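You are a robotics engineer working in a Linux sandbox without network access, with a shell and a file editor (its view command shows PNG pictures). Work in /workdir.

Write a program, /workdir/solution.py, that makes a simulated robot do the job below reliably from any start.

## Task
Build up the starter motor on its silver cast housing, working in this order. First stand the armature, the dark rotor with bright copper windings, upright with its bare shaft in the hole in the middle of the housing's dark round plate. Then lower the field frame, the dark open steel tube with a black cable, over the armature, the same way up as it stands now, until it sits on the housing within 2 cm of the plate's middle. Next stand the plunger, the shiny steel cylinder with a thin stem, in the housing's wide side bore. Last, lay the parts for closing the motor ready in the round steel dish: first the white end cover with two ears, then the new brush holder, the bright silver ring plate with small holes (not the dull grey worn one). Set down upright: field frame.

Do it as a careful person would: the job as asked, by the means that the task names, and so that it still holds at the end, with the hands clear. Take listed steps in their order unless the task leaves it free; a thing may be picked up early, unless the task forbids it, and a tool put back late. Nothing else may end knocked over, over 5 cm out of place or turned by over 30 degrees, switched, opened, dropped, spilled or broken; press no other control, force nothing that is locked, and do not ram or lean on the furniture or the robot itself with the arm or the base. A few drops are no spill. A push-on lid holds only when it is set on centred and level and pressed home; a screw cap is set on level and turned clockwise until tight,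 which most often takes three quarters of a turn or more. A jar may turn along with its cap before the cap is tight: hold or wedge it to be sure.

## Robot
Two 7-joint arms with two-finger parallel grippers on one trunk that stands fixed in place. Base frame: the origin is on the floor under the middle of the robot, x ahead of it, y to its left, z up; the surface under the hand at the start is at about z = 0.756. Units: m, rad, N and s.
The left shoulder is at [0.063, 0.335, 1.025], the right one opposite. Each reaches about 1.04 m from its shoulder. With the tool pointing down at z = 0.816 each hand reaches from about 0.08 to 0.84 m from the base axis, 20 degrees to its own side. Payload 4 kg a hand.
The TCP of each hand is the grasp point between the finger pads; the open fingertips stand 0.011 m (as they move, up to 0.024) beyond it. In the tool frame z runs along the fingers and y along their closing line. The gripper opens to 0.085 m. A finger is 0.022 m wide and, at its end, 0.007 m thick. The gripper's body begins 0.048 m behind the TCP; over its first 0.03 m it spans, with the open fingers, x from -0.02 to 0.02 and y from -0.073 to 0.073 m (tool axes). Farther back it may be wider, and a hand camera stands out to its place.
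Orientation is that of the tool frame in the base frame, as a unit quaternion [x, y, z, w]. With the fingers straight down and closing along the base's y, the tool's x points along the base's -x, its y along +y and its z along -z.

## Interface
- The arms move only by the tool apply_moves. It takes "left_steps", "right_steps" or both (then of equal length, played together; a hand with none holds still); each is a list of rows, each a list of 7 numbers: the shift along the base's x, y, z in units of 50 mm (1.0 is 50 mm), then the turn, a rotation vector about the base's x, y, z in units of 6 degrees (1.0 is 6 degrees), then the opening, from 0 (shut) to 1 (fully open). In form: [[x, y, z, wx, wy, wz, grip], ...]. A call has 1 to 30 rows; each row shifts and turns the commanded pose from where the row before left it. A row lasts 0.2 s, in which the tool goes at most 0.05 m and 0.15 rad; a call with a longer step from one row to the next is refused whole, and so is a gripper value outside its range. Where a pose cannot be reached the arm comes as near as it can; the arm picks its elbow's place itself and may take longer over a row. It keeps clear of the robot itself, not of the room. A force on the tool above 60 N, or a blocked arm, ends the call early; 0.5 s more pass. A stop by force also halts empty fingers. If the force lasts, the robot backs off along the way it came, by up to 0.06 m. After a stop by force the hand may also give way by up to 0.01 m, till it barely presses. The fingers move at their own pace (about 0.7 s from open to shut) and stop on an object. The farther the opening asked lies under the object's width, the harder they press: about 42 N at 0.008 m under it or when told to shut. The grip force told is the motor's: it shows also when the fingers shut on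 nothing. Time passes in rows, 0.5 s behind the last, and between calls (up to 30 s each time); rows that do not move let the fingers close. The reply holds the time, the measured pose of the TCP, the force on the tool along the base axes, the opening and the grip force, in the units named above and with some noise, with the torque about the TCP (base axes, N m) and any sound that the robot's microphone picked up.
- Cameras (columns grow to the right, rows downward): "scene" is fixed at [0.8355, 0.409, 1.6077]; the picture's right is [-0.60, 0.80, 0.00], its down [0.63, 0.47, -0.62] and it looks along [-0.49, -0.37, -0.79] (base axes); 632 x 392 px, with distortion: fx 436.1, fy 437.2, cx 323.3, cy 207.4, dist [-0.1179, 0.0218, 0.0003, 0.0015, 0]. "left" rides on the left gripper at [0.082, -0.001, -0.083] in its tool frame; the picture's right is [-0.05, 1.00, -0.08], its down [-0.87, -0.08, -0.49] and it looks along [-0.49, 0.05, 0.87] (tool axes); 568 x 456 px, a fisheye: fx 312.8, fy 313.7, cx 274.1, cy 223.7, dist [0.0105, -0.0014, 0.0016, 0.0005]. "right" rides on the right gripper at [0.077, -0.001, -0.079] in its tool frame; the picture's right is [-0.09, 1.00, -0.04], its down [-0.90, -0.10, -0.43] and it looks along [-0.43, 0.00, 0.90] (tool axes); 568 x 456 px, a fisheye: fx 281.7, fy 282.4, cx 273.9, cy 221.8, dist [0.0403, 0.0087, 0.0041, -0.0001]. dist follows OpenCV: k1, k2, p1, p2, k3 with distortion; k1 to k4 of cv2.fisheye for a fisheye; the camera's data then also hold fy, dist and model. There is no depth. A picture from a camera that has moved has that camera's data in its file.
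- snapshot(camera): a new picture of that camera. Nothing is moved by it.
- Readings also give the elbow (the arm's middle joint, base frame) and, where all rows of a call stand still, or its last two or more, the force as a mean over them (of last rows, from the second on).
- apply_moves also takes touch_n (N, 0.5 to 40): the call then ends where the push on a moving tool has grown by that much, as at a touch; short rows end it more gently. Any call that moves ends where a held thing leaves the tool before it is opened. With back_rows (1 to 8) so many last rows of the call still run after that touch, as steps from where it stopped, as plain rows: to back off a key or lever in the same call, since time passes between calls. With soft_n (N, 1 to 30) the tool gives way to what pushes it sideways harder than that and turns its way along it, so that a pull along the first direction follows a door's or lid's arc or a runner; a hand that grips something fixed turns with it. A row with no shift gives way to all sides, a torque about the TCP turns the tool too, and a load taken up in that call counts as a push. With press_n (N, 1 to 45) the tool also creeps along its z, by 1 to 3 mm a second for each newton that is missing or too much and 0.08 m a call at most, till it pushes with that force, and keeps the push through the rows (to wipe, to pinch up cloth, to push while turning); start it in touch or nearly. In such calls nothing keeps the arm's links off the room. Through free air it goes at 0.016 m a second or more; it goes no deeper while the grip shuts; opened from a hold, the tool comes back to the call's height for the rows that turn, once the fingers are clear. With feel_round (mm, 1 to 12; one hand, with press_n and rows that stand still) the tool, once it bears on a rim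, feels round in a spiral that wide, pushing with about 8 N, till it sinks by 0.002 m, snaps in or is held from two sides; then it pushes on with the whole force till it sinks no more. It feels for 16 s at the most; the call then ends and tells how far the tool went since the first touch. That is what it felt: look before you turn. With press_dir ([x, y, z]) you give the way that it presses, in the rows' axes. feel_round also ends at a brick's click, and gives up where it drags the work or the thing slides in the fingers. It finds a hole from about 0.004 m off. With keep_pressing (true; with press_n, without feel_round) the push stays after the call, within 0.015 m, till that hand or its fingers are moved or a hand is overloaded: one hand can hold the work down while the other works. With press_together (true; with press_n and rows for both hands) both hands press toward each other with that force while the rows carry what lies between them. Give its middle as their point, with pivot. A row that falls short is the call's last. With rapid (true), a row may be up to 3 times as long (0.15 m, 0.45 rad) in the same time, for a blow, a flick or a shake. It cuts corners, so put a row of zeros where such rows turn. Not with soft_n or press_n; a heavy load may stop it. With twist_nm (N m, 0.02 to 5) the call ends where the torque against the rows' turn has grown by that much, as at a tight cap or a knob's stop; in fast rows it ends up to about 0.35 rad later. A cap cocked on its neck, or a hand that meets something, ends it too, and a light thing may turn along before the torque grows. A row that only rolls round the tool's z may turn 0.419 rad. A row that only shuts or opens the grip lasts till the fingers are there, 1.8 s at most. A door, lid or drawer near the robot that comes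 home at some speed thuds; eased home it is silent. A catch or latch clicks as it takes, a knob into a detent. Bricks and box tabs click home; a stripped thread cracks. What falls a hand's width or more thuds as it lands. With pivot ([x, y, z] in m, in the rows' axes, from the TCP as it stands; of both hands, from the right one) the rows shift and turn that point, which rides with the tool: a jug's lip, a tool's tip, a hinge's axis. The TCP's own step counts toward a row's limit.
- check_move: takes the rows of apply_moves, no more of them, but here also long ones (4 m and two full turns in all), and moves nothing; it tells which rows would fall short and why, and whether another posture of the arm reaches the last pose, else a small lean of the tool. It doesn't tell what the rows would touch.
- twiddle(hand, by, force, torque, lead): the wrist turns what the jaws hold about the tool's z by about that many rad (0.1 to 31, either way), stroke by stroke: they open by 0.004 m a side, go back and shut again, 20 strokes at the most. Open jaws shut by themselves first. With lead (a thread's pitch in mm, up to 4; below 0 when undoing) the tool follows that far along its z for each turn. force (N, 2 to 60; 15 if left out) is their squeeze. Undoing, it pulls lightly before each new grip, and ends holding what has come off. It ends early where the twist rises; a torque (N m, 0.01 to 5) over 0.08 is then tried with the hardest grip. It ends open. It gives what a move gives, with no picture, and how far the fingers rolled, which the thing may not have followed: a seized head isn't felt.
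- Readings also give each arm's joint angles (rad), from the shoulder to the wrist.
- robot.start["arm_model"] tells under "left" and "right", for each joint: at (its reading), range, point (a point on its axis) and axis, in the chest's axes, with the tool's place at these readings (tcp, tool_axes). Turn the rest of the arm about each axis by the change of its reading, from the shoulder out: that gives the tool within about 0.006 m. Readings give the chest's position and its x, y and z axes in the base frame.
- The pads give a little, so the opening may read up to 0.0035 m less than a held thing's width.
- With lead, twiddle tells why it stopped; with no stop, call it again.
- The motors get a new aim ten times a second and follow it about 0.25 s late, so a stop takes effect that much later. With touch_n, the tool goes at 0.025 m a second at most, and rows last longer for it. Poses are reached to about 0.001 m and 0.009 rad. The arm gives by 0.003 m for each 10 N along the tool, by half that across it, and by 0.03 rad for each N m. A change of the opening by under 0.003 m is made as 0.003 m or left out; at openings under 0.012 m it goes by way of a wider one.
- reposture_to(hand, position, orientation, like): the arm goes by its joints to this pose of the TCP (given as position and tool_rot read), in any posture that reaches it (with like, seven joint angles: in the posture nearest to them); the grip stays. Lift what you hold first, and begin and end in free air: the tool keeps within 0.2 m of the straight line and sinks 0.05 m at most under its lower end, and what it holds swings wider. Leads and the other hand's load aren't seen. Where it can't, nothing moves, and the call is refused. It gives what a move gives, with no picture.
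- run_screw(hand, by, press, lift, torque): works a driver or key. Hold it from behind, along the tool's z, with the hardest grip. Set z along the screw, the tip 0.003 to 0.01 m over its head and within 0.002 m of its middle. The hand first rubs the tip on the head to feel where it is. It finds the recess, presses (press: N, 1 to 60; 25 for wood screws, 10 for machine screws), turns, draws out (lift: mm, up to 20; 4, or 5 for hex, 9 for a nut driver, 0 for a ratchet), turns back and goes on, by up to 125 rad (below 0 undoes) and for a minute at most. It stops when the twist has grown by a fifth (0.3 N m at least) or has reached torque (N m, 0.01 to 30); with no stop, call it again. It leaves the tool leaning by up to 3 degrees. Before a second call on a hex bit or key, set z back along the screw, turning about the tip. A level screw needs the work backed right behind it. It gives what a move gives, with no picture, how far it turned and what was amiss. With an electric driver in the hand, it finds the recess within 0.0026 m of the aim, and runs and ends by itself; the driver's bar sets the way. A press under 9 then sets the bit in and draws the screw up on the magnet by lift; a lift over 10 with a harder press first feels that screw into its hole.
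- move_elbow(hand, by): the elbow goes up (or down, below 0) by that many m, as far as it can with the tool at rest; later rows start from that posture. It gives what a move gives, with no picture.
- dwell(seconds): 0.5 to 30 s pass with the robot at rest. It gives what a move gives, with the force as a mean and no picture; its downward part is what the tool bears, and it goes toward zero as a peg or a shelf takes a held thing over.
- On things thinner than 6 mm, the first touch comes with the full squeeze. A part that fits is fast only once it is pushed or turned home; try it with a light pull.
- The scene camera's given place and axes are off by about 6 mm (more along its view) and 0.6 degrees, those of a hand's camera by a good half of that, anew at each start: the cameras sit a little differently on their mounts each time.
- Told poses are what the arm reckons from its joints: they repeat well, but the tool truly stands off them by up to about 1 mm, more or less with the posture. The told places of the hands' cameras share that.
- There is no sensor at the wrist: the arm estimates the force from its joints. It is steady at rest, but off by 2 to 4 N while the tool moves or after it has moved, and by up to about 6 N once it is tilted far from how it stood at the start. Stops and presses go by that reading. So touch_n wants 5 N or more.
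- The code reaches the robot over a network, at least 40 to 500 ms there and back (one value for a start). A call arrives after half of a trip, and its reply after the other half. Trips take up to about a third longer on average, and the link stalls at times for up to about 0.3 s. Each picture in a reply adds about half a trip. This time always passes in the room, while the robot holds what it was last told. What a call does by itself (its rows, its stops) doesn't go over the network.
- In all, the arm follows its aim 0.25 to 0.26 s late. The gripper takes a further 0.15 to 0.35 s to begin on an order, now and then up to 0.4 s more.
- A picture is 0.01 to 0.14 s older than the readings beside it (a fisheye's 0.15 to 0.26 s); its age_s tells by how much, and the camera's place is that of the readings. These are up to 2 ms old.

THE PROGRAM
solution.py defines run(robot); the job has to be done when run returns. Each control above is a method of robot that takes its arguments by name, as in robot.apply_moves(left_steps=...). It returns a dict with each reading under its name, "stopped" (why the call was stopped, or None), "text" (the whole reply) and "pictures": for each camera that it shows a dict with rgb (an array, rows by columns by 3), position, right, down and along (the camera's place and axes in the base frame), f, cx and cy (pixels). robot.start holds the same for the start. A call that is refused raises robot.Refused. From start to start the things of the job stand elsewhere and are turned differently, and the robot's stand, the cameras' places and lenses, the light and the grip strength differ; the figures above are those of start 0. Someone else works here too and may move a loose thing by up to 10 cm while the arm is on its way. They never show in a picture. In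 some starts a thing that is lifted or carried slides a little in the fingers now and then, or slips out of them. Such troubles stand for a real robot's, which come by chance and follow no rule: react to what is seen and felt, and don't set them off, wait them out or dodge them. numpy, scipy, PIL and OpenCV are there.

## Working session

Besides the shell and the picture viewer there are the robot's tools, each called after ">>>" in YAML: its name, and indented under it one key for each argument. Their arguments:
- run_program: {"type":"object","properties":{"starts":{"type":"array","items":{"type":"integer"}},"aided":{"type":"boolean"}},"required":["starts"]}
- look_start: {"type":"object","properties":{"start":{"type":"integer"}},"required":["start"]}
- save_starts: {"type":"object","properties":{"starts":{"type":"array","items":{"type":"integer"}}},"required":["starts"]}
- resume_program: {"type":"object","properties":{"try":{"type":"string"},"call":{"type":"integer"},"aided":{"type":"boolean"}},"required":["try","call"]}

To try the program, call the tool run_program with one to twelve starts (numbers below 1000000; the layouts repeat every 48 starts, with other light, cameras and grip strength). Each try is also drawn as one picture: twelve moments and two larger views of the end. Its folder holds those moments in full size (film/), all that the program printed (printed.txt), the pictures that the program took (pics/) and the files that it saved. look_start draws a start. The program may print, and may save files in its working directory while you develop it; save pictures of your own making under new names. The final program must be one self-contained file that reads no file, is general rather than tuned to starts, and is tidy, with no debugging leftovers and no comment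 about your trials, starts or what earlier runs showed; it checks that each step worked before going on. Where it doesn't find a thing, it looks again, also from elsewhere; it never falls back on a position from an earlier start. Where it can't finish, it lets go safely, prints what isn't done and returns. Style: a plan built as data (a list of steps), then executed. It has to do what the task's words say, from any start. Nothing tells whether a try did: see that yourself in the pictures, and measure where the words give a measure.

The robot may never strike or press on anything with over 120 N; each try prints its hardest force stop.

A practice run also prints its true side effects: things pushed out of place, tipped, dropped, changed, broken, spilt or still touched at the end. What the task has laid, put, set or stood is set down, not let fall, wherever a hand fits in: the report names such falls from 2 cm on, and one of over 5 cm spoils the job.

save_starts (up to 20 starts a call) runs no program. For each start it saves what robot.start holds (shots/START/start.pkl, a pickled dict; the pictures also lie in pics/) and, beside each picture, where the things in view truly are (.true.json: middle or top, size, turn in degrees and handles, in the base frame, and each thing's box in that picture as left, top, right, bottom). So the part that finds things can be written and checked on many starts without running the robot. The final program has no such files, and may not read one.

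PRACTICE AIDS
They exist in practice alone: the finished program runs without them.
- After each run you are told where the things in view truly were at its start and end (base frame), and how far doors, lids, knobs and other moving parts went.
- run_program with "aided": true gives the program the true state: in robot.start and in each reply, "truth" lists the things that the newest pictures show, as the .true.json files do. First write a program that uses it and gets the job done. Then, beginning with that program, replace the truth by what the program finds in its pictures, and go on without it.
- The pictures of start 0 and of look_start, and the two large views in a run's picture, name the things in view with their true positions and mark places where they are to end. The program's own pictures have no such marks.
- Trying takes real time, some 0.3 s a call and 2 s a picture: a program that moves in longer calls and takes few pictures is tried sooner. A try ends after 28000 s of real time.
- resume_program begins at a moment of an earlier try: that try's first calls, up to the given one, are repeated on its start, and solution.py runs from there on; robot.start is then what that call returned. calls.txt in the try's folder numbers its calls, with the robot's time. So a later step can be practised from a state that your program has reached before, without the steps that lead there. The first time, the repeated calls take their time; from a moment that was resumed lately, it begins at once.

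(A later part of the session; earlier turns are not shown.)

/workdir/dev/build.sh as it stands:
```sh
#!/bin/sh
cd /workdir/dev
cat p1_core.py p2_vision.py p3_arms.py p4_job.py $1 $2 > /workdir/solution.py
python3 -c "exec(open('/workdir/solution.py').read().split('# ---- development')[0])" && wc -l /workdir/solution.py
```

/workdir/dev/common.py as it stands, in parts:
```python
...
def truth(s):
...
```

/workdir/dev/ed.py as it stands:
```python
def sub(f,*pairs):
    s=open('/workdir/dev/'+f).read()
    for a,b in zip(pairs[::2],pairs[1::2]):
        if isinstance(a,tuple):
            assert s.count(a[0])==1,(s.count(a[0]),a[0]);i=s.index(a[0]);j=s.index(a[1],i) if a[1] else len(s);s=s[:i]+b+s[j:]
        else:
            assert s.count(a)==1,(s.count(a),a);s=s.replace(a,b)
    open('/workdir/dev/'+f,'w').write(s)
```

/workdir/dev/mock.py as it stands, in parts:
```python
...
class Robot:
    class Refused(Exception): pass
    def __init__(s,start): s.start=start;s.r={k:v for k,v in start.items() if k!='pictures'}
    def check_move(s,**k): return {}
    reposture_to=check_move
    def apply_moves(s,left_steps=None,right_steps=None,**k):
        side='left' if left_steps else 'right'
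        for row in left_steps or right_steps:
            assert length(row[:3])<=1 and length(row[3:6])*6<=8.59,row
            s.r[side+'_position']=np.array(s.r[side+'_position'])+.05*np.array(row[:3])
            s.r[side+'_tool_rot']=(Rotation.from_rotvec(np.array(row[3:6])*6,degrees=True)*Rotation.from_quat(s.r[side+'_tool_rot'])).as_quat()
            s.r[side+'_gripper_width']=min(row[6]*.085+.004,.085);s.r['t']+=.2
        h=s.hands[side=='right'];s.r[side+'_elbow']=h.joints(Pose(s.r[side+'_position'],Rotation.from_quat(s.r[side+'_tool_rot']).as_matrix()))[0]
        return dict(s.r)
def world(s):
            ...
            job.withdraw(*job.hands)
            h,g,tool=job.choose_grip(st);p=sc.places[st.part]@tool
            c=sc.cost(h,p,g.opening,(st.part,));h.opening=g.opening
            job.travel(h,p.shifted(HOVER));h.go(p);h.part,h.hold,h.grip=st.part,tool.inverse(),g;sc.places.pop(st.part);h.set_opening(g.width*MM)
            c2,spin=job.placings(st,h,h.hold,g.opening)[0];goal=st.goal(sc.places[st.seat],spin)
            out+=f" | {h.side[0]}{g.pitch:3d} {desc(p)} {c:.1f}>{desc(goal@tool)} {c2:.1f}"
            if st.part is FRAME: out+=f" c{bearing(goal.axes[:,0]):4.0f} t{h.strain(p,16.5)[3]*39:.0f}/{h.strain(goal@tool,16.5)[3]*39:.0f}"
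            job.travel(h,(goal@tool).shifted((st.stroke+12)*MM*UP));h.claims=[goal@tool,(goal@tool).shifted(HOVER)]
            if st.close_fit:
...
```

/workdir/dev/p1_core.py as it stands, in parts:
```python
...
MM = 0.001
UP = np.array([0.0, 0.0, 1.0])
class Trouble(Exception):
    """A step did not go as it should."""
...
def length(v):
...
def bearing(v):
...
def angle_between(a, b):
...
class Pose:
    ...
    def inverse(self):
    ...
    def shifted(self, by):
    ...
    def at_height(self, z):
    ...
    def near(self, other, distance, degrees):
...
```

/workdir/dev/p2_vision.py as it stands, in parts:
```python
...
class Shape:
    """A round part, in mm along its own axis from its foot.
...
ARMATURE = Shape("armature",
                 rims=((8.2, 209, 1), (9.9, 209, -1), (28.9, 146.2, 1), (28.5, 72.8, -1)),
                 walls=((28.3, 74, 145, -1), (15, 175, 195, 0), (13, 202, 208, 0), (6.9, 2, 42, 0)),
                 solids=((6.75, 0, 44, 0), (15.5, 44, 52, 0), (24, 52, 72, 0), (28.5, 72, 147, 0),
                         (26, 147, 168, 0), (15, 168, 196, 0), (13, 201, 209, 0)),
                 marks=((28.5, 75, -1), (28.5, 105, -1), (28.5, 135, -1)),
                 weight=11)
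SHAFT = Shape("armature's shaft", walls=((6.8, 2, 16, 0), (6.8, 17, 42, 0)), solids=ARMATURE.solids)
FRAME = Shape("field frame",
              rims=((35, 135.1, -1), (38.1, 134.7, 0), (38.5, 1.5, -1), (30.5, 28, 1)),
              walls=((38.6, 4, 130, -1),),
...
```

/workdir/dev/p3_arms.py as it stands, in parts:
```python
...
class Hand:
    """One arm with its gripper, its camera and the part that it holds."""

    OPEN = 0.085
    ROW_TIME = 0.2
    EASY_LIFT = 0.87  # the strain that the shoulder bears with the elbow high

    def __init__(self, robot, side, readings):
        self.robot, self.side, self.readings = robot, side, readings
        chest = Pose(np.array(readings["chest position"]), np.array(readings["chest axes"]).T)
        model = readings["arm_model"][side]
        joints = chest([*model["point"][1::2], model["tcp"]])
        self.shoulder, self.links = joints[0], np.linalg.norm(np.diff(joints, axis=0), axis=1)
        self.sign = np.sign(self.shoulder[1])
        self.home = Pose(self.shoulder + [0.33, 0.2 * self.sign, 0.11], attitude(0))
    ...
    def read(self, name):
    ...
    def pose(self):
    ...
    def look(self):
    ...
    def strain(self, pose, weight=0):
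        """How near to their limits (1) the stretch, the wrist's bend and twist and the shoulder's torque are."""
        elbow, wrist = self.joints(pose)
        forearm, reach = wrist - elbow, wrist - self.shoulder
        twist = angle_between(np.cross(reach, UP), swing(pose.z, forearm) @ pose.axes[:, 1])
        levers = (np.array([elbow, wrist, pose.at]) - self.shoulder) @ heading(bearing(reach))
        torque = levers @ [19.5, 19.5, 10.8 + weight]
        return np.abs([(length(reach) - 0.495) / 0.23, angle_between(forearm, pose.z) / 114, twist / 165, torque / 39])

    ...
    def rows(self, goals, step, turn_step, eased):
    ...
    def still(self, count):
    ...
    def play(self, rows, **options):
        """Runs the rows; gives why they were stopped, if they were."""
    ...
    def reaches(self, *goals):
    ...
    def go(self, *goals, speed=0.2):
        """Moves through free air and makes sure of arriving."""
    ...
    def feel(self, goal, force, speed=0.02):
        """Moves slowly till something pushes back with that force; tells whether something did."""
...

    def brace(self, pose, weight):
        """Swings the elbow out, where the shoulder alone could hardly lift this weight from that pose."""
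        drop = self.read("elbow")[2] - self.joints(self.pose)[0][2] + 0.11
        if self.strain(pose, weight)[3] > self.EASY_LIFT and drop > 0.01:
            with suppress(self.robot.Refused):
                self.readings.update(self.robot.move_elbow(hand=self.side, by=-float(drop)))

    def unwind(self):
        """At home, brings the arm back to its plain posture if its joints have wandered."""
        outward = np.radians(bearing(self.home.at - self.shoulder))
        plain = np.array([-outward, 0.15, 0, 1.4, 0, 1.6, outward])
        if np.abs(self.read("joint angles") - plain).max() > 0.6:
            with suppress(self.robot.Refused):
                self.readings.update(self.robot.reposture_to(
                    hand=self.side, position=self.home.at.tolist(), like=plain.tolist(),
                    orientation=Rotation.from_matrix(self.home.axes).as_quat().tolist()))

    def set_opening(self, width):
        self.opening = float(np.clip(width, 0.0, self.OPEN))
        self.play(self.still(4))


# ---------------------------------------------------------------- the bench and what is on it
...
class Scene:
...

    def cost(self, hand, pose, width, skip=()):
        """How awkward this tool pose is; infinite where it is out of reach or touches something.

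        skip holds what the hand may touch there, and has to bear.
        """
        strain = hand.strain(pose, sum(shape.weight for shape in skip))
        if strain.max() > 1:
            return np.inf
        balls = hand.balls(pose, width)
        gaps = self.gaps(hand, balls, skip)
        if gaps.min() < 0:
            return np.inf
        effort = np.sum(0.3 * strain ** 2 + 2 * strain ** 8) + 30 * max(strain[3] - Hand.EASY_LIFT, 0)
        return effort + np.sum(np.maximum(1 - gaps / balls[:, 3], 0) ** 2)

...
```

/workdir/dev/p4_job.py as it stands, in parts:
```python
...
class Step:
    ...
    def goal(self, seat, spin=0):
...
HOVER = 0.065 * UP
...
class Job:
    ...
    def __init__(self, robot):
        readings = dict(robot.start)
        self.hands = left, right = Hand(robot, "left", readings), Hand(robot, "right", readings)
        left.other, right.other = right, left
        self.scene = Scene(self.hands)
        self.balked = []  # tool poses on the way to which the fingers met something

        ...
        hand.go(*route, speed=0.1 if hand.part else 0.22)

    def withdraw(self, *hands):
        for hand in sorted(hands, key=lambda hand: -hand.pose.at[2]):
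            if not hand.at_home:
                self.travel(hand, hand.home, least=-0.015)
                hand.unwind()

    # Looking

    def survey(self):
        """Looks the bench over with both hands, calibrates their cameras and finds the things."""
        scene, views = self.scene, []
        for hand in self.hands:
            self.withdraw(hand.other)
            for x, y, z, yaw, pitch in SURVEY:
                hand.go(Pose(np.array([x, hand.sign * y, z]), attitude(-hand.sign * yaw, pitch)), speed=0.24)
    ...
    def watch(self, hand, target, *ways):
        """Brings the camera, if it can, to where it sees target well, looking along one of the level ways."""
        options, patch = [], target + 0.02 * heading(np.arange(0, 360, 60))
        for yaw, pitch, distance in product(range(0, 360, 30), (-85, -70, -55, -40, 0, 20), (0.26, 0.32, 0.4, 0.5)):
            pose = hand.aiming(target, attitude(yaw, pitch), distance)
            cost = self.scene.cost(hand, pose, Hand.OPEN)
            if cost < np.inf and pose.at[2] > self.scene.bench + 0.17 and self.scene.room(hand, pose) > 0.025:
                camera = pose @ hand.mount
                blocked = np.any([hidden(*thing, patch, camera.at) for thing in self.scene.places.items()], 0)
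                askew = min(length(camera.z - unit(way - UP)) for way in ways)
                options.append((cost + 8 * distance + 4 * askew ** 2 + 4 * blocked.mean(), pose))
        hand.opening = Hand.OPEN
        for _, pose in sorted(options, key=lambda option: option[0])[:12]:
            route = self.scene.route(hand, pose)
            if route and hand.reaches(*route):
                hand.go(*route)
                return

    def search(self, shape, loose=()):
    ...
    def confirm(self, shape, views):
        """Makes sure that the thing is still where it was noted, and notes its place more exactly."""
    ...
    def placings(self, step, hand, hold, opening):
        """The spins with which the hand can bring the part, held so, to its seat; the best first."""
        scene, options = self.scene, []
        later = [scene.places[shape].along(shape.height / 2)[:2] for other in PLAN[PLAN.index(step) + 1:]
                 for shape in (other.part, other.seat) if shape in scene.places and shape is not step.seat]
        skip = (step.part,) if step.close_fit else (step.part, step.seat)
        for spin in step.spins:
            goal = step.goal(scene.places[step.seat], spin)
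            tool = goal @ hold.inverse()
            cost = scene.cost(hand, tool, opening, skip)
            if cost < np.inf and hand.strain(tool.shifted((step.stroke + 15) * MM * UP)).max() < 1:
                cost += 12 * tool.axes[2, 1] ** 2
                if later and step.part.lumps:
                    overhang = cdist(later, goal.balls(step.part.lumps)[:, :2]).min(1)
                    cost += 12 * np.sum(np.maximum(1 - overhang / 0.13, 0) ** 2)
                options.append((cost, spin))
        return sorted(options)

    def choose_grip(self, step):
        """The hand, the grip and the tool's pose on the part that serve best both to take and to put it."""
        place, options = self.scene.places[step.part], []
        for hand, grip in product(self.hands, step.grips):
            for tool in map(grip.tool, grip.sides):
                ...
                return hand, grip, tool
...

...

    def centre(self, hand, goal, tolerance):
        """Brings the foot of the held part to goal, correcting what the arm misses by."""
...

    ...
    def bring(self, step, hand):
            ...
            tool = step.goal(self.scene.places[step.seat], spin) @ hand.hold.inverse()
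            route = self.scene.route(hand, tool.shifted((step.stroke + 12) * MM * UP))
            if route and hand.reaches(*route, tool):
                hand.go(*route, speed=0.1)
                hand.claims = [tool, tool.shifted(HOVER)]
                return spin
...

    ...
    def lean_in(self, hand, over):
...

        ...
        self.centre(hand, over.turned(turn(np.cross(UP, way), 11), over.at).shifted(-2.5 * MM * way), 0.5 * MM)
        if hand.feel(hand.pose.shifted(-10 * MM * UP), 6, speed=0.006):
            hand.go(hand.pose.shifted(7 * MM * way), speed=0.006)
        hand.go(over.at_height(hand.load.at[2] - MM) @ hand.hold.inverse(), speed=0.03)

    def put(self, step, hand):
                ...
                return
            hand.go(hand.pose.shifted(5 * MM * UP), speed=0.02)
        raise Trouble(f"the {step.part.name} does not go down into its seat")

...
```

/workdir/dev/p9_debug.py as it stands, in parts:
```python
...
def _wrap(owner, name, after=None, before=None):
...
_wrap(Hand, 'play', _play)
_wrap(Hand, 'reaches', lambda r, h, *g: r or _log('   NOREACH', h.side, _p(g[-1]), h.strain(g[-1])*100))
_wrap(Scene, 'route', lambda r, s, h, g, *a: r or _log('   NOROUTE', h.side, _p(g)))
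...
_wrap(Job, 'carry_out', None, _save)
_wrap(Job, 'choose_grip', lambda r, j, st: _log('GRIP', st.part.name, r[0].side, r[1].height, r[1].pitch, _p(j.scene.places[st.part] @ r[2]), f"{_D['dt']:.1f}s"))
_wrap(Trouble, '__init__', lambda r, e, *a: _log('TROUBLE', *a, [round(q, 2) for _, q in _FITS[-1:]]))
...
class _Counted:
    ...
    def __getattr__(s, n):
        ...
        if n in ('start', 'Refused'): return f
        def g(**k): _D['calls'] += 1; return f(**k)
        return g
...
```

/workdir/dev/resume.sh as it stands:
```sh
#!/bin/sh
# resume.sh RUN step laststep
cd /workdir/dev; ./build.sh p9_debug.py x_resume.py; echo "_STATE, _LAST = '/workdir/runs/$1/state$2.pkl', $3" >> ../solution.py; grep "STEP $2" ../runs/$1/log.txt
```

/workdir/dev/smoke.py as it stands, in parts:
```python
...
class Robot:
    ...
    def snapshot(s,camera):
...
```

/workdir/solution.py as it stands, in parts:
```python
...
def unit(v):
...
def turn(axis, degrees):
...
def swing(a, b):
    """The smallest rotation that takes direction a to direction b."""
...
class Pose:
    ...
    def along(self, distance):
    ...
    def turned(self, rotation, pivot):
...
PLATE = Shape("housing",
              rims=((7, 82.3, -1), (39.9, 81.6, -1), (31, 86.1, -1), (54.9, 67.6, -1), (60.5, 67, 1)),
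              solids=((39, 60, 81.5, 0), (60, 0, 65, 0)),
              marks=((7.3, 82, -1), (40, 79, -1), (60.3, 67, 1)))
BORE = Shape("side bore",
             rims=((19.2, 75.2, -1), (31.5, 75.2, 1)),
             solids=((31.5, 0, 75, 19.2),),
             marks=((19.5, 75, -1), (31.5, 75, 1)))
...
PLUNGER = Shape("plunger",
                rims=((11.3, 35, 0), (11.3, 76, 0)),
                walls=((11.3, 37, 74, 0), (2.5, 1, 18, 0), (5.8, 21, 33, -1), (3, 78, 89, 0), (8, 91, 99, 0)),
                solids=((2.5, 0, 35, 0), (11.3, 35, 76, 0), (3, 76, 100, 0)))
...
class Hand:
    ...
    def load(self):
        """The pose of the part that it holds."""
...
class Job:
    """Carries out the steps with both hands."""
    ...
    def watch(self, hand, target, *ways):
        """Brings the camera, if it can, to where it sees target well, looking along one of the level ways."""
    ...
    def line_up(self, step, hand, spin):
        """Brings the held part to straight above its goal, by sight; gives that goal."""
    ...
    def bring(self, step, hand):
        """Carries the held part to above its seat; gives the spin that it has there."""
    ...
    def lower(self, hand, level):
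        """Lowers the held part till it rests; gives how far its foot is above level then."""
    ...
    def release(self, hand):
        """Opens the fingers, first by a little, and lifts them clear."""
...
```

```bash
cd /workdir/dev && cat > e.py <<'EOF'
from ed import sub
sub('p2_vision.py',
 'SHAFT = Shape("armature\'s shaft", walls=((6.8, 2, 16, 0), (6.8, 17, 42, 0)), solids=ARMATURE.solids)',
 'SHAFT = Shape("armature\'s shaft",\n              walls=((6.8, 1, 7, 0), (6.8, 8, 14, 0), (6.8, 15, 24, 0), (6.8, 25, 42, 0)),\n              solids=ARMATURE.solids)')
sub('p3_arms.py',
 '    EASY_LIFT = 0.87  # the strain that the shoulder bears with the elbow high\n', '',
 '        return np.abs([(length(reach) - 0.495) / 0.23, angle_between(forearm, pose.z) / 114, twist / 165, torque / 39])',
 '        return np.abs([length(reach) - 0.495, angle_between(forearm, pose.z), twist, torque]) / [0.23, 114, 165, 35.5]',
 ('    def brace(', '    def set_opening'),
 '''    def unwind(self):
        """Brings the arm home in its plain posture, by its joints, if it is not there or they have wandered."""
        outward = np.radians(bearing(self.home.at - self.shoulder))
        plain = np.array([-outward, 0.15, 0, 1.4, 0, 1.6, outward])
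        if not self.at_home:
            self.play(self.rows([self.pose.at_height(self.home.at[2])], 0.02, 8, eased=True) + self.still(2))
        if self.pose.at[2] < self.home.at[2] - 0.06:
            raise Trouble(f"the {self.side} arm does not come clear")
        if not self.at_home or np.abs(self.read("joint angles") - plain).max() > 0.6:
            with suppress(self.robot.Refused):
                self.readings.update(self.robot.reposture_to(
                    hand=self.side, position=self.home.at.tolist(), like=plain.tolist(),
                    orientation=Rotation.from_matrix(self.home.axes).as_quat().tolist()))

''',
 ('    def cost(', '        if strain.max() > 1'),
 '''    def cost(self, hand, pose, width, skip=(), weight=0):
        """How awkward this tool pose is; infinite where it is out of reach or touches anything but skip."""
        strain = hand.strain(pose, weight)
''',
 '30 * max(strain[3] - Hand.EASY_LIFT, 0)', '30 * max(strain[3] - 0.94, 0)')
sub('p4_job.py',
 ('        self.balked = []', '    # Looking'),
 '''        self.tried = []  # tool poses at which the fingers have gone for a part before

    def travel(self, hand, goal, onward=(), least=0.005):
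        """Takes the hand to goal, if a way is free and it can go onward from there; tells whether it did."""
        route = self.scene.route(hand, goal, least)
        if not route or not hand.reaches(*route, *onward):
            return False
        hand.go(*route, speed=0.1 if hand.part else 0.22)
        return True

    def withdraw(self, *hands):
        for hand in sorted(hands, key=lambda hand: -hand.pose.at[2]):
            if not hand.at_home:
                self.travel(hand, hand.home, least=-0.015)
                hand.unwind()

''',
 '''            route = self.scene.route(hand, pose)
            if route and hand.reaches(*route):
                hand.go(*route)
                return
''', '''            if self.travel(hand, pose):
                return
''',
 'cost = scene.cost(hand, tool, opening, skip)', 'cost = scene.cost(hand, tool, opening, skip, 0.75 * step.part.weight)',
 ('    def choose_grip(', '    def centre('),
 '''    def grips(self, step):
        """Hand, grip, tool pose on the part and spin at its seat, for all ways to do the step; the best first."""
        place, options = self.scene.places[step.part], []
        for hand, grip in product(self.hands, step.grips):
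            for tool in map(grip.tool, grip.sides):
                cost = grip.cost + self.scene.cost(hand, place @ tool, grip.opening, (step.part,), step.part.weight)
                cost += sum(3 for pose in self.tried if pose.near(place @ tool, 0.02, 12))
                if cost < np.inf and hand.strain((place @ tool).shifted(HOVER)).max() < 1:
                    options += [(cost + more, hand, grip, tool, spin)
                                for more, spin in self.placings(step, hand, tool.inverse(), grip.opening)[:3]]
        return [option[1:] for option in sorted(options, key=lambda option: option[0])]

    # Handling

    def approach(self, step):
        """Brings a hand to above the part; gives the hand, its grip and the tool's pose on the part."""
        self.withdraw(*self.hands)
        for hand, grip, tool, spin in self.grips(step)[:30]:
            take, put = self.scene.places[step.part] @ tool, step.goal(self.scene.places[step.seat], spin) @ tool
            hover, hand.opening = take.shifted(HOVER), grip.opening
            if self.travel(hand, hover, onward=(take, hover, put.shifted(step.stroke * MM * UP), put)):
                return hand, grip, tool
        raise Trouble(f"neither hand can take the {step.part.name} where it is")

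    def take(self, step):
        hand, grip, tool = self.approach(step)
        self.confirm(step.part, [hand.look()])
        goal, hand.grip = self.scene.places[step.part] @ tool, grip
        self.tried.append(goal)
        hand.go(goal.shifted(0.75 * HOVER), speed=0.06)
        if hand.feel(goal, force=10):
            raise Trouble(f"the fingers met something on their way to the {step.part.name}")
        hand.go(goal, speed=0.02)
        hand.set_opening((grip.width + 6) * MM)
        hand.set_opening((grip.width - 15) * MM)
        if abs(hand.width / MM - grip.width) > 4:
            raise Trouble(f"the fingers did not close on the {step.part.name}")
        hand.hold = hand.pose.inverse() @ self.scene.places[step.part]
        hand.go(hand.pose.shifted(0.03 * UP), speed=0.025)
        hand.part, hand.source = step.part, self.scene.places.pop(step.part)
        if not hand.holds:
            raise Trouble(f"the {step.part.name} did not come along")
        return hand

''',
 '''            route = self.scene.route(hand, tool.shifted((step.stroke + 12) * MM * UP))
            if route and hand.reaches(*route, tool):
                hand.go(*route, speed=0.1)
''', '''            if self.travel(hand, tool.shifted((step.stroke + 12) * MM * UP), onward=[tool]):
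''',
 '''        if hand.feel(hand.pose.shifted(-10 * MM * UP), 6, speed=0.006):
            hand.go(hand.pose.shifted(7 * MM * way), speed=0.006)
''', '''        hand.feel(hand.pose.shifted(-12 * MM * UP), 6, speed=0.006)
        hand.go(hand.pose.shifted(7 * MM * way), speed=0.006)
''',
 'hand.go(hand.pose.shifted(5 * MM * UP), speed=0.02)', 'hand.go(hand.pose.shifted(8 * MM * UP), speed=0.02)')
sub('p9_debug.py',
 "_wrap(Job, 'choose_grip',", "_wrap(Job, 'approach',",
 "h.strain(g[-1])*100))", "h.strain(g[-1])*100, _D['why'][:260]))",
 "def g(**k): _D['calls'] += 1; return f(**k)", "def g(**k): _D['calls'] += 1; r = f(**k); _D['why'] = ' '.join(str(r.get('text')).split()); return r")
sub('mock.py',
 "h,g,tool=job.choose_grip(st)", "h,g,tool=job.approach(st)",
 "(st.part,));h.opening", "(st.part,),st.part.weight);h.opening",
 "job.travel(h,p.shifted(HOVER));", "",
 "[3]*39:.0f}/", "[3]*35.5:.0f}/", '[3]*39:.0f}"', '[3]*35.5:.0f}"',
 "job.travel(h,(goal", "assert job.travel(h,(goal",
 "    reposture_to=check_move", "    reposture_to=check_move")
EOF
python3 e.py && sed -i "s/return dict(s.r)/return dict(s.r,stopped=None)/" mock.py && ./build.sh p9_debug.py && (python3 mock.py $(seq 0 2 47) > /tmp/m0.txt & python3 mock.py $(seq 1 2 47) > /tmp/m1.txt; wait) ; sort -n /tmp/m0.txt /tmp/m1.txt | awk -F'|' '{print $1, $3, "|", $4, ($0 ~ /TROUBLE/ ? $NF : "")}' | sed 's/  */ /g'
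```

```text
1333 /workdir/solution.py
 0 l-48 16/48 1.0>-100/48 1.9 c 60 t25/33 w 0/55 g6 | l-55 -173/35 0.6> 15/55 0.3 w -90/20 g7 
 1 l-48 16/48 0.4> -40/48 0.6 c 0 t26/30 w 60/70 g3 | l-55 175/35 0.8> -90/55 0.2 w 180/20 g5 
 2 l-48 -69/48 1.1> -40/48 1.4 c -90 t32/36 w 60/70 g3 | l-55 176/35 0.9> -15/55 0.2 w 60/70 g4 
 3 l-48 -61/48 1.4> -25/48 0.7 c -75 t29/32 w 60/70 g4 | l-55 -175/35 0.6> 15/55 0.2 w 90/55 g6 
 4 r-48 9/48 2.0> 90/48 0.7 c -90 t33/27 w -30/70 g5 | l-65 175/25 0.9> -0/65 0.5 w -90/20 g6 
 5 l-48 42/48 0.9> -35/48 0.8 c 15 t30/32 w 60/70 g5 | l-55 -176/35 0.7> -75/55 0.2 w-180/20 g4 
 6 l-48 -58/48 1.3> -20/48 2.0 c 180 t30/33 w 60/55 g4 | l-55 175/35 0.7> -0/55 0.2 w -90/20 g7 
 7 l-33 28/33 0.5> -95/33 1.3 c 45 t26/31 w 0/55 g4 | l-55 -176/35 0.5> -90/55 0.3 w -0/70 g9 
 8 r-48 37/48 1.1> 0/48 0.4 c 0 t32/25 w -90/70 g3 | l-55 179/35 1.0> -15/55 0.2 w-120/20 g9 
 9 l-48 36/48 0.4> -40/48 0.5 c 0 t24/28 w 60/55 g6 | l-55 -172/35 0.5> -90/55 0.3 w 0/70 g10 
10 l-48 21/48 0.5> -40/48 0.9 c 0 t26/33 w 60/70 g5 | l-55 -179/35 0.8> -0/55 0.2 w -90/20 g7 
11 l-48 25/48 0.4> -40/48 0.7 c -60 t25/31 w 60/70 g3 | l-55 -173/35 0.7> -75/55 0.2 w -0/70 g7 
12 l-48 20/48 0.5> -35/48 0.7 c 15 t27/31 w 60/70 g4 | l-55 -177/35 0.7> -75/55 0.2 w 0/55 g4 
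13 l-48 14/48 0.6> -50/48 0.8 c 0 t29/33 w 60/55 g6 | l-55 179/35 0.8> -0/55 0.2 w -90/20 g5 
14 l-48 -81/48 1.2> -25/48 0.6 c -75 t25/31 w 60/55 g6 | l-55 -175/35 0.8> -90/55 0.3 w 0/55 g7 
15 l-48 -51/48 0.5> -40/48 1.0 c -30 t26/34 w 60/55 g7 | l-55 -179/35 0.9> -75/55 0.2 w 30/40 g3 
16 r-48 32/48 1.2> -20/48 0.4 c -30 t32/24 w -90/85 g3 | l-55 175/35 0.9> -75/55 0.2 w 180/20 g3 
17 l-48 -69/48 0.7> -40/48 1.2 c -90 t29/34 w 60/55 g6 | l-65 176/25 1.0> -0/65 0.5 w -90/20 g6 
18 l-48 17/48 0.6> -35/48 0.8 c 15 t28/33 w 60/55 g6 | l-55 -174/35 0.7> -75/55 0.2 w 0/55 g5 
19 l-48 -66/48 0.4> -25/48 0.6 c -75 t25/30 w 60/70 g4 | l-55 180/35 0.6> 15/55 0.3 w -90/20 g6 
20 r-48 8/48 1.6> 100/48 1.0 c -90 t32/29 w 0/70 g3 | l-55 179/35 1.0> -0/55 0.2 w -90/20 g7 
21 l-48 -50/48 1.4> -35/48 4.1 c 165 t31/37 w 60/70 g6 | l-55 175/35 1.2> -60/55 0.2 w 60/70 g4 
22 l-48 -66/48 0.5> -45/48 0.6 c -75 t26/31 w 60/55 g7 | l-65 -179/25 0.7> -90/65 0.5 w 180/20 g4 
23 l-48 -65/48 0.4> -40/48 0.6 c 0 t25/30 w 60/70 g3 | l-55 179/35 0.6> 15/55 0.2 w -90/20 g6 
24 l-48 4/48 0.5> -45/48 0.7 c -75 t27/32 w 60/70 g7 | l-55 178/35 0.8> -0/55 0.2 w -90/20 g6 
25 l-48 -59/48 1.5> -20/48 2.6 c 180 t31/36 w 60/70 g4 | l-55 178/35 0.9> -15/55 0.2 w 60/55 g7 
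26 l-48 -55/48 0.9> -35/48 1.3 c -75 t31/35 w 60/55 g6 | l-55 177/35 0.9> -15/55 0.2 w 60/55 g3 
27 r-48 32/48 1.2> -10/48 0.4 c 0 t32/24 w -90/85 g3 | l-55 177/35 0.9> -75/55 0.2 w -0/55 g4 
28 l-48 7/48 0.5> -45/48 0.7 c -75 t27/32 w 60/70 g3 | l-55 179/35 0.6> -75/55 0.2 w 0/70 g5 
29 l-48 -37/48 1.1> -10/48 2.2 c 180 t28/32 w 60/70 g5 | l-55 -175/35 0.6> -75/55 0.2 w 0/70 g6 
30 l-48 21/48 0.6> -35/48 0.7 c 15 t28/31 w 60/70 g5 | l-55 -173/35 0.6> 15/55 0.2 w -90/20 g7 
31 l-48 -21/48 1.2> -20/48 2.4 c 180 t27/35 w 60/70 g7 | l-55 -179/35 0.9> -75/55 0.2 w -0/55 g4 
32 l-48 -69/48 1.3> -25/48 0.6 c -75 t27/31 w 60/70 g6 | l-55 177/35 0.7> -0/55 0.2 w -90/20 g6 
33 l-48 -71/48 0.6> -35/48 0.9 c -75 t29/33 w 60/70 g6 | l-65 180/25 0.9> -0/65 0.5 w -90/20 g6 
34 l-48 -61/48 0.5> -25/48 0.6 c -75 t26/30 w 60/55 g5 | l-55 180/35 0.5> 15/55 0.2 w -90/20 g6 
35 l-48 -46/48 0.6> -35/48 1.2 c -45 t27/35 w 60/70 g3 | l-55 -178/35 1.0> -0/55 0.2 w -90/20 g6 
36 l-48 -43/48 1.2> -20/48 2.1 c 180 t29/33 w 90/70 g3 | l-55 -177/35 0.7> -75/55 0.2 w -0/70 g5 
37 r-48 34/48 1.4> -10/48 0.4 c -60 t33/25 w -90/85 g3 | l-55 177/35 1.2> -60/55 0.2 w-120/20 g3 
38 l-48 -31/48 0.6> -40/48 1.1 c -60 t29/34 w 60/70 g3 | l-55 178/35 0.8> -0/55 0.2 w 60/70 g4 
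39 r-48 102/48 1.8> -35/48 0.5 c 15 t33/26 w -90/85 g4 | l-55 180/35 0.9> -0/55 0.2 w -90/20 g6 
40 l-48 -57/48 0.5> -10/48 0.5 c -60 t24/28 w 60/70 g4 | l-55 -172/35 0.5> -90/55 0.3 w -0/70 g8 
41 l-48 -51/48 0.5> -30/48 0.5 c -60 t26/30 w 60/70 g3 | l-55 -174/35 0.5> -75/55 0.3 w 0/70 g7 
43 l-48 -68/48 0.7> -25/48 0.8 c -75 t28/32 w 60/70 g3 | l-55 177/35 0.8> -0/55 0.2 w -90/20 g6 
45 l-48 -55/48 0.4> -40/48 0.5 c -60 t25/28 w 60/70 g4 | l-55 -174/35 0.5> -75/55 0.3 w -0/70 g8 
46 l-48 -75/48 0.5> -25/48 0.5 c -75 t27/28 w 90/55 g4 | l-55 -173/35 0.5> -90/55 0.3 w -0/55 g7 
47 l-48 14/48 0.5> -45/48 0.9 c -15 t27/33 w 60/55 g3 | l-55 177/35 0.7> -0/55 0.2 w 60/55 g4 
```

```bash
cd /workdir/dev && cat > x_pl.py <<'EOF'

def _exp(j, step):
    if step.part is not PLUNGER: return
    def tr(h):
        h.other.readings.update({'truth': h.robot.snapshot(camera='scene')['truth']})
        return next((t for t in h.readings['truth'] if t['name'] == 'solenoid plunger'), None) or next(t for t in h.robot.snapshot(camera=h.side)['truth'] if t['name'] == 'solenoid plunger')
    hand = j.take(step); spin = j.bring(step, hand)
    goal = step.goal(j.scene.places[step.seat], spin)
    j.watch(hand.other, (hand.load.at + goal.at) / 2, hand.pose.axes[:, 1], -hand.pose.axes[:, 1])
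    known = False; todo = list(_TRIALS)
    for n in range(_COUNT):
        if not known: goal = j.line_up(step, hand, spin)
        if not todo: break
        bias, back = todo.pop(0) if known else _FIRST
        way = unit(hand.pose.z * [1, 1, 0])
        over = goal.shifted(6 * MM * UP)
        j.centre(hand, over.turned(turn(np.cross(UP, way), bias), over.at), .5 * MM)
        f0 = hand.read('wrist_force'); left = j.lower(hand, goal.at[2])
        if back: hand.go(hand.pose.shifted(back * MM * UP), speed=.004)
        p0, f1 = hand.load, hand.read('wrist_force'); w = hand.width
        hand.part = None; hand.set_opening(w + .004); p1, f2 = hand.load, hand.read('wrist_force'); hand.play(hand.still(6))
        t = tr(hand); off = (np.array(t['centre']) - goal.at) * [1, 1, 0]
        print(f"{'K' if known else 'v'} bias {bias} back {back} lean {p0.z @ way * 57.3:.1f},{p0.z @ np.cross(UP, way) * 57.3:.1f} left {left*1000:.1f} dF {f1 - f2} spring {(p1.at - p0.at) @ way * 1000:.2f},{(p1.at - p0.at)[2] * 1000:.2f} -> tilt {t['tilt']} off {off @ way * 1000:.0f}")
        known = t['tilt'] < 2
        if known:
            pose = Pose(hand.load.along(.069) - .069 * UP, swing(hand.load.z, UP) @ hand.load.axes)
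        else:
            u = unit(off); axes = turn(np.cross(UP, u), t['tilt']) @ goal.axes
            pose = Pose(np.array(t['centre']) - .05 * axes[:, 2], axes)
            hand.set_opening(w + .012)
            hand.go(hand.pose.shifted((pose.along(.069) - hand.load.along(.069)) * [1, 1, 0]), speed=.02)
            z = unit(pose.z - (pose.z @ hand.pose.axes[:, 1]) * hand.pose.axes[:, 1])
            pose = pose.turned(swing(pose.z, z), pose.along(.069))
        hand.set_opening(w - .015); hand.part = PLUNGER; hand.hold = hand.pose.inverse() @ pose
        hand.go(hand.pose.shifted(5 * MM * UP), speed=.02)
        if not known:
            j.centre(hand, goal.shifted(8 * MM * UP), MM); j.centre(hand, goal.shifted(70 * MM * UP), MM)
    j.lower(hand, goal.at[2]); j.release(hand)
Job.carry_out = _exp
_COUNT = 26; _FIRST = (0.5, 0)
_TRIALS = [(b, k) for k in (0, 1.0) for b in (0, .7, -.7, 1.4, -1.4, 2.1, -2.1)]
EOF
./resume.sh 020_start0 2 2; cat x_pl.py >> ../solution.py
```

```text
1348 /workdir/solution.py
 236.2 STEP 2 plunger call 122
```

>>> resume_program:
  try: "020_start0"
  call: 122
  aided: true

```text
start 0: the program ran to its end; ended at 584 s after 228 calls; force stops 0; side effects: none; picture: runs/021_start0/film.png
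truly, at the start (base frame, m): armature middle [0.485, -0.312, 0.861], turned -4.0 degrees; housing bearing bore top [0.553, -0.092, 0.796], turned -84.0 degrees; field frame middle [0.545, 0.143, 0.823], turned -160.0 degrees; field frame seat top [0.553, -0.092, 0.838], turned -84.0 degrees; solenoid plunger middle [0.431, -0.201, 0.767], turned -83.0 degrees; end cover middle [0.563, 0.299, 0.775], turned 100.0 degrees; screw dish top [0.408, 0.341, 0.77], turned -44.0 degrees; brush holder middle [0.388, 0.121, 0.765], turned -43.0 degrees; field lead middle [0.484, 0.164, 0.797]; drive housing middle [0.53, -0.048, 0.799], turned -84.0 degrees; number two carbon brush middle [0.402, 0.136, 0.764], slid to -0.0 (shut 0.0, open 0.007); steel parts dish middle [0.408, 0.341, 0.777], turned -44.0 degrees
truly, at the end (base frame, m): armature middle [0.553, -0.092, 0.901], turned 9.0 degrees; housing bearing bore top [0.553, -0.092, 0.796], turned -86.0 degrees; field frame middle [0.557, -0.099, 0.905], turned -52.0 degrees; field frame seat top [0.553, -0.092, 0.838], turned -86.0 degrees; solenoid plunger middle [0.507, 0.014, 0.823], turned 20.0 degrees; plunger bore top [0.502, 0.012, 0.774], turned -86.0 degrees; end cover middle [0.563, 0.299, 0.775], turned 100.0 degrees; screw dish top [0.408, 0.341, 0.77], turned -44.0 degrees; brush holder middle [0.388, 0.121, 0.765], turned -43.0 degrees; field lead middle [0.556, -0.164, 0.878]; drive housing middle [0.531, -0.046, 0.799], turned -86.0 degrees; shift lever middle [0.506, 0.002, 0.791], turned to -0.0 degrees (shut 0.0, open 25.0); six by eighty-five millimetre hex bolt middle [0.768, -0.238, 0.76], turned 83.0 degrees
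truly, parts that move: number two carbon brush slides from 0 (shut) to 7 (open) mm: -0 at the start, -0 to -0 on the way, -0 at the end; empty pail handle turns from 0 (shut) to 236 (open) degrees: -0 at the start, -0 to -0 on the way, -0 at the end; number three carbon brush slides from 0 (shut) to 7 (open) mm: -0 at the start, -0 to -0 on the way, -0 at the end; shift lever turns from 0 (shut) to 25 (open) degrees: -0 at the start, -0 to -0 on the way, -0 at the end; number one carbon brush slides from 0 (shut) to 7 (open) mm: -0 at the start, -0 to -0 on the way, -0 at the end; number four carbon brush slides from 0 (shut) to 7 (open) mm: -0 at the start, -0 to -0 on the way, -0 at the end
done: stand the armature in the hole of the housing's plate
done: lower the field frame over the armature
v bias 0.5 back 0 lean 0.1,0.1 left 1.7 dF [-0.5 -0.1  0.3] spring 0.00,0.00 -> tilt 13 off -5
v bias 0.5 back 0 lean 0.5,-0.2 left 2.7 dF [-0.1  0.   0.4] spring 0.00,0.00 -> tilt 13 off -5
v bias 0.5 back 0 lean 0.3,-0.2 left 1.0 dF [-0.1 -0.1  0.3] spring 0.00,0.00 -> tilt 0 off 0
K bias 0 back 0 lean 0.0,-0.0 left 1.0 dF [-1.  -0.5  0.3] spring -0.49,0.05 -> tilt 0 off 1
K bias 0.7 back 0 lean 0.5,0.1 left 1.1 dF [0.2 0.1 0.2] spring 0.00,0.00 -> tilt 0 off 1
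K bias -0.7 back 0 lean -0.5,-0.2 left 1.2 dF [ 0.  -0.1  0.2] spring 0.00,0.00 -> tilt 13 off 7
v bias 0.5 back 0 lean 0.6,-0.2 left 1.7 dF [0.2 0.2 0.3] spring -0.01,-0.00 -> tilt 0 off 1
K bias 1.4 back 0 lean 1.1,-0.1 left 1.9 dF [-0.2  0.1  0.2] spring 0.00,0.00 -> tilt 0 off 1
K bias -1.4 back 0 lean -1.5,-0.0 left 2.0 dF [0.  0.1 0.2] spring -0.10,0.00 -> tilt 13 off 7
v bias 0.5 back 0 lean 0.3,-0.2 left 0.9 dF [0.1 0.1 0.3] spring -0.01,-0.00 -> tilt 0 off 1
K bias 2.1 back 0 lean 1.9,0.3 left 1.0 dF [ 1.5 -1.1  1.9] spring -0.41,0.03 -> tilt 0 off 1
K bias -2.1 back 0 lean -2.2,-0.1 left 1.3 dF [0.5 0.6 0.5] spring -0.04,0.10 -> tilt 13 off 7
v bias 0.5 back 0 lean 0.6,-0.0 left 1.0 dF [ 0.1 -0.1  0.2] spring 0.00,0.00 -> tilt 0 off 2
K bias 0 back 1.0 lean 0.1,-0.0 left 1.3 dF [ 0.1  0.  -1.7] spring 0.00,0.00 -> tilt 0 off 1
K bias 0.7 back 1.0 lean 0.5,0.2 left 2.0 dF [-0.3  0.4 -1. ] spring 0.00,0.10 -> tilt 0 off 1
K bias -0.7 back 1.0 lean -0.6,-0.3 left 2.8 dF [ 0.1  0.3 -1.2] spring 0.00,0.00 -> tilt 13 off 7
giving up: the plunger has slipped from the fingers
the hands are not clear: the plunger has slipped from the fingers
not done: stand the plunger in the side bore
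```

```bash
cd /workdir/dev && python3 - <<'EOF'
from ed import sub
sub('x_pl.py',
 "            pose = Pose(hand.load.along(.069) - .069 * UP, swing(hand.load.z, UP) @ hand.load.axes)\n",
 "            pose = Pose(hand.load.at, swing(hand.load.z, UP) @ hand.load.axes)\n            hand.go(hand.pose.shifted((pose.along(.069) - hand.load.along(.069)) * [1, 1, 0]), speed=.02)\n",
 " dF {f1 - f2} spring {(p1.at - p0.at) @ way * 1000:.2f},{(p1.at - p0.at)[2] * 1000:.2f}", "",
 " bias {bias} back {back}", "",
 "        hand.set_opening(w - .015);", "        hand.set_opening(.0076);",
 "            hand.go(hand.pose.shifted((pose.along(.069) - hand.load.along(.069)) * [1, 1, 0]), speed=.02)\n            z =",
 "            hand.go(hand.pose.shifted((pose.along(.069) - hand.pose.along(.0195)) * [1, 1, 0]), speed=.02)\n            z =",
 ("_COUNT = 26", None), """_COUNT = 26; _FIRST = (1.2, 0)
_TRIALS = [(b, 0) for b in (1, 1.5, 2, 2.5, 3, 3.5, .5, 1, 1.5, 2, 2.5, 0, -.5, -1, 1, 1.5, 2, -.5, -1)]
""")
EOF
./resume.sh 020_start25 2 2; cat x_pl.py >> ../solution.py
```

```text
1348 /workdir/solution.py
 206.2 STEP 2 plunger call 103
```

>>> resume_program:
  try: "020_start25"
  call: 103
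  aided: true

```text
start 25: the program ran to its end; ended at 447 s after 151 calls; force stops 0; side effects: plunger is still touched; picture: runs/022_start25/film.png
truly, at the start (base frame, m): armature middle [0.54, -0.336, 0.865], turned 139.0 degrees; housing bearing bore top [0.597, -0.175, 0.8], turned -94.0 degrees; field frame middle [0.61, 0.037, 0.827], turned 165.0 degrees; field frame seat top [0.597, -0.175, 0.842], turned -94.0 degrees; solenoid plunger middle [0.458, -0.262, 0.771], turned -92.0 degrees; plunger bore top [0.56, -0.065, 0.778], turned -94.0 degrees; end cover middle [0.704, 0.243, 0.779], turned -80.0 degrees; screw dish top [0.564, 0.219, 0.774], turned 78.0 degrees; brush holder middle [0.501, 0.031, 0.769], turned 91.0 degrees; drive housing middle [0.582, -0.127, 0.803], turned -94.0 degrees; field lead middle [0.572, 0.09, 0.801]; number one carbon brush middle [0.501, 0.052, 0.768], slid to -0.0 (shut 0.0, open 0.007); steel parts dish middle [0.564, 0.219, 0.781], turned 78.0 degrees; number four carbon brush middle [0.522, 0.031, 0.768], slid to -0.0 (shut 0.0, open 0.007)
truly, at the end (base frame, m): armature middle [0.597, -0.176, 0.905], turned 138.0 degrees; housing bearing bore top [0.597, -0.175, 0.8], turned -94.0 degrees; field frame middle [0.59, -0.179, 0.909], turned -153.0 degrees; field frame seat top [0.597, -0.175, 0.842], turned -94.0 degrees; solenoid plunger middle [0.554, -0.068, 0.827], turned 53.0 degrees; end cover middle [0.704, 0.243, 0.779], turned -80.0 degrees; screw dish top [0.564, 0.219, 0.774], turned 78.0 degrees; brush holder middle [0.501, 0.031, 0.769], turned 91.0 degrees; field lead middle [0.526, -0.166, 0.882]; drive housing middle [0.582, -0.127, 0.803], turned -94.0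 degrees; number three carbon brush middle [0.501, 0.01, 0.768], slid to -0.0 (shut 0.0, open 0.007); number four carbon brush middle [0.522, 0.031, 0.768], slid to -0.0 (shut 0.0, open 0.007); number one carbon brush middle [0.501, 0.052, 0.768], slid to -0.0 (shut 0.0, open 0.007); steel parts dish middle [0.564, 0.219, 0.781], turned 78.0 degrees; six by eighty-five millimetre hex bolt middle [0.785, -0.355, 0.764], turned 74.0 degrees
truly, parts that move: number one carbon brush slides from 0 (shut) to 7 (open) mm: -0 at the start, -0 to -0 on the way, -0 at the end; number four carbon brush slides from 0 (shut) to 7 (open) mm: -0 at the start, -0 to -0 on the way, -0 at the end; empty pail handle turns from 0 (shut) to 236 (open) degrees: -0 at the start, -0 to -0 on the way, -0 at the end; shift lever turns from 0 (shut) to 25 (open) degrees: -0 at the start, -0 to -0 on the way, -0 at the end; number two carbon brush slides from 0 (shut) to 7 (open) mm: -0 at the start, -0 to -0 on the way, -0 at the end; number three carbon brush slides from 0 (shut) to 7 (open) mm: -0 at the start, -0 to -0 on the way, -0 at the end
done: stand the armature in the hole of the housing's plate
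done: lower the field frame over the armature
v lean 1.1,0.2 left 0.4 -> tilt 0 off 1
K lean 0.5,0.2 left 0.3 -> tilt 0 off -0
K lean 1.6,0.0 left 0.6 -> tilt 13 off -6
v lean 1.2,0.0 left 5.7 -> tilt 14 off 6
v lean 0.5,-0.1 left -0.7 -> tilt 0 off 1
K lean 1.9,-0.4 left -1.0 -> tilt 15 off -6
v lean 1.0,-0.2 left 0.6 -> tilt 0 off 1
K lean 2.4,0.1 left 1.0 -> tilt 0 off 1
K lean 2.8,0.3 left 1.4 -> tilt 14 off -6
giving up: the plunger has slipped from the fingers
the hands are not clear: the plunger has slipped from the fingers
not done: stand the plunger in the side bore
```

```bash
cd /workdir/dev && python3 - <<'EOF'
from ed import sub
sub('x_pl.py',
 "    hand = j.take(step);", "    s0 = bearing(j.scene.places[PLATE].at - j.scene.places[BORE].at) + 60; object.__setattr__(step, 'spins', (s0, s0 + 180))\n    hand = j.take(step); print('heading', s0 - 60);",
 ("_COUNT = 26", None), """_COUNT = 22; _FIRST = (0, 0)
_TRIALS = [(b, 0) for b in (1, -1, 1.5, -1.5, 0, 2, -2, .5, -.5, 1, -1, 1.5, -1.5, 2.5, -2.5, 3, -3)]
""")
EOF
./resume.sh 020_start25 2 2; cat x_pl.py >> ../solution.py; python3 -c "
from common import *
print(sorted(round(truth(s)['drive housing']['yaw']) for s in range(48) if 'drive housing' in truth(s)))"
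```

```text
1348 /workdir/solution.py
 206.2 STEP 2 plunger call 103
[-97, -97, -96, -96, -96, -95, -95, -95, -95, -94, -94, -94, -94, -94, -94, -94, -93, -93, -92, -92, -92, -92, -92, -92, -91, -91, -91, -91, -91, -89, -89, -88, -88, -87, -87, -87, -86, -86, -85, -85, -85, -84, -84, -84, -84, -83]
```

>>> resume_program:
  try: "020_start25"
  call: 103
  aided: true

```text
start 25: the program ran to its end; ended at 693 s after 332 calls; force stops 0; side effects: none; picture: runs/023_start25/film.png
truly, at the start (base frame, m): armature middle [0.54, -0.336, 0.865], turned 139.0 degrees; housing bearing bore top [0.597, -0.175, 0.8], turned -94.0 degrees; field frame middle [0.61, 0.037, 0.827], turned 165.0 degrees; field frame seat top [0.597, -0.175, 0.842], turned -94.0 degrees; solenoid plunger middle [0.458, -0.262, 0.771], turned -92.0 degrees; plunger bore top [0.56, -0.065, 0.778], turned -94.0 degrees; end cover middle [0.704, 0.243, 0.779], turned -80.0 degrees; screw dish top [0.564, 0.219, 0.774], turned 78.0 degrees; brush holder middle [0.501, 0.031, 0.769], turned 91.0 degrees; drive housing middle [0.582, -0.127, 0.803], turned -94.0 degrees; field lead middle [0.572, 0.09, 0.801]; number one carbon brush middle [0.501, 0.052, 0.768], slid to -0.0 (shut 0.0, open 0.007); steel parts dish middle [0.564, 0.219, 0.781], turned 78.0 degrees; number four carbon brush middle [0.522, 0.031, 0.768], slid to -0.0 (shut 0.0, open 0.007)
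truly, at the end (base frame, m): armature middle [0.6, -0.172, 0.905], turned 143.0 degrees; housing bearing bore top [0.6, -0.172, 0.8], turned -90.0 degrees; field frame middle [0.593, -0.177, 0.909], turned -149.0 degrees; field frame seat top [0.6, -0.172, 0.842], turned -90.0 degrees; solenoid plunger middle [0.555, -0.065, 0.829], turned -76.0 degrees; plunger bore top [0.556, -0.065, 0.778], turned -90.0 degrees; end cover middle [0.704, 0.243, 0.779], turned -80.0 degrees; screw dish top [0.564, 0.219, 0.774], turned 78.0 degrees; brush holder middle [0.501, 0.031, 0.769], turned 91.0 degrees; empty pail middle [0.56, 0.563, 0.886], turned 51.0 degrees; empty pail handle middle [0.612, 0.626, 0.917], turned to -0.0 degrees (shut 0.0, open 236.0)
truly, parts that move: number one carbon brush slides from 0 (shut) to 7 (open) mm: -0 at the start, -0 to -0 on the way, -0 at the end; number four carbon brush slides from 0 (shut) to 7 (open) mm: -0 at the start, -0 to -0 on the way, -0 at the end; shift lever turns from 0 (shut) to 25 (open) degrees: -0 at the start, -0 to -0 on the way, -0 at the end; number two carbon brush slides from 0 (shut) to 7 (open) mm: -0 at the start, -0 to -0 on the way, -0 at the end; empty pail handle turns from 0 (shut) to 236 (open) degrees: -0 at the start, -0 to -0 on the way, -0 at the end; number three carbon brush slides from 0 (shut) to 7 (open) mm: -0 at the start, -0 to -0 on the way, -0 at the end
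done: stand the armature in the hole of the housing's plate
done: lower the field frame over the armature
heading -71.74089739003101
v lean -0.5,-0.3 left 1.8 -> tilt 3 off 0
v lean 0.0,-0.1 left 2.3 -> tilt 4 off 0
v lean 1.1,-0.3 left -1.2 -> tilt 1 off -4
K lean 1.2,0.0 left -1.7 -> tilt 3 off 2
v lean 0.2,-0.2 left 1.8 -> tilt 3 off 1
v lean 0.5,-0.8 left 4.0 -> tilt 1 off 0
K lean -0.9,-0.2 left 5.2 -> tilt 0 off 0
K lean 1.2,0.1 left 5.8 -> tilt 1 off 1
K lean -1.4,-0.4 left 5.8 -> tilt 0 off -1
K lean -0.3,-0.2 left 5.5 -> tilt 0 off 0
K lean 2.1,-0.0 left 5.9 -> tilt 2 off 1
v lean -0.2,-0.4 left 1.6 -> tilt 0 off 0
K lean -1.8,0.0 left 1.6 -> tilt 0 off -1
K lean 0.3,-0.4 left 1.4 -> tilt 0 off -1
K lean -0.5,0.4 left 1.5 -> tilt 0 off -1
K lean 0.9,0.0 left 1.4 -> tilt 0 off -1
K lean -0.9,-0.3 left 1.3 -> tilt 0 off -2
K lean 1.3,-0.1 left 1.1 -> tilt 0 off -1
K lean -1.2,0.2 left 1.3 -> tilt 0 off -2
K lean 2.3,0.2 left 1.2 -> tilt 0 off 0
K lean -2.5,-0.2 left 1.4 -> tilt 1 off -2
K lean 2.9,0.3 left 1.5 -> tilt 0 off -1
done: stand the plunger in the side bore
```

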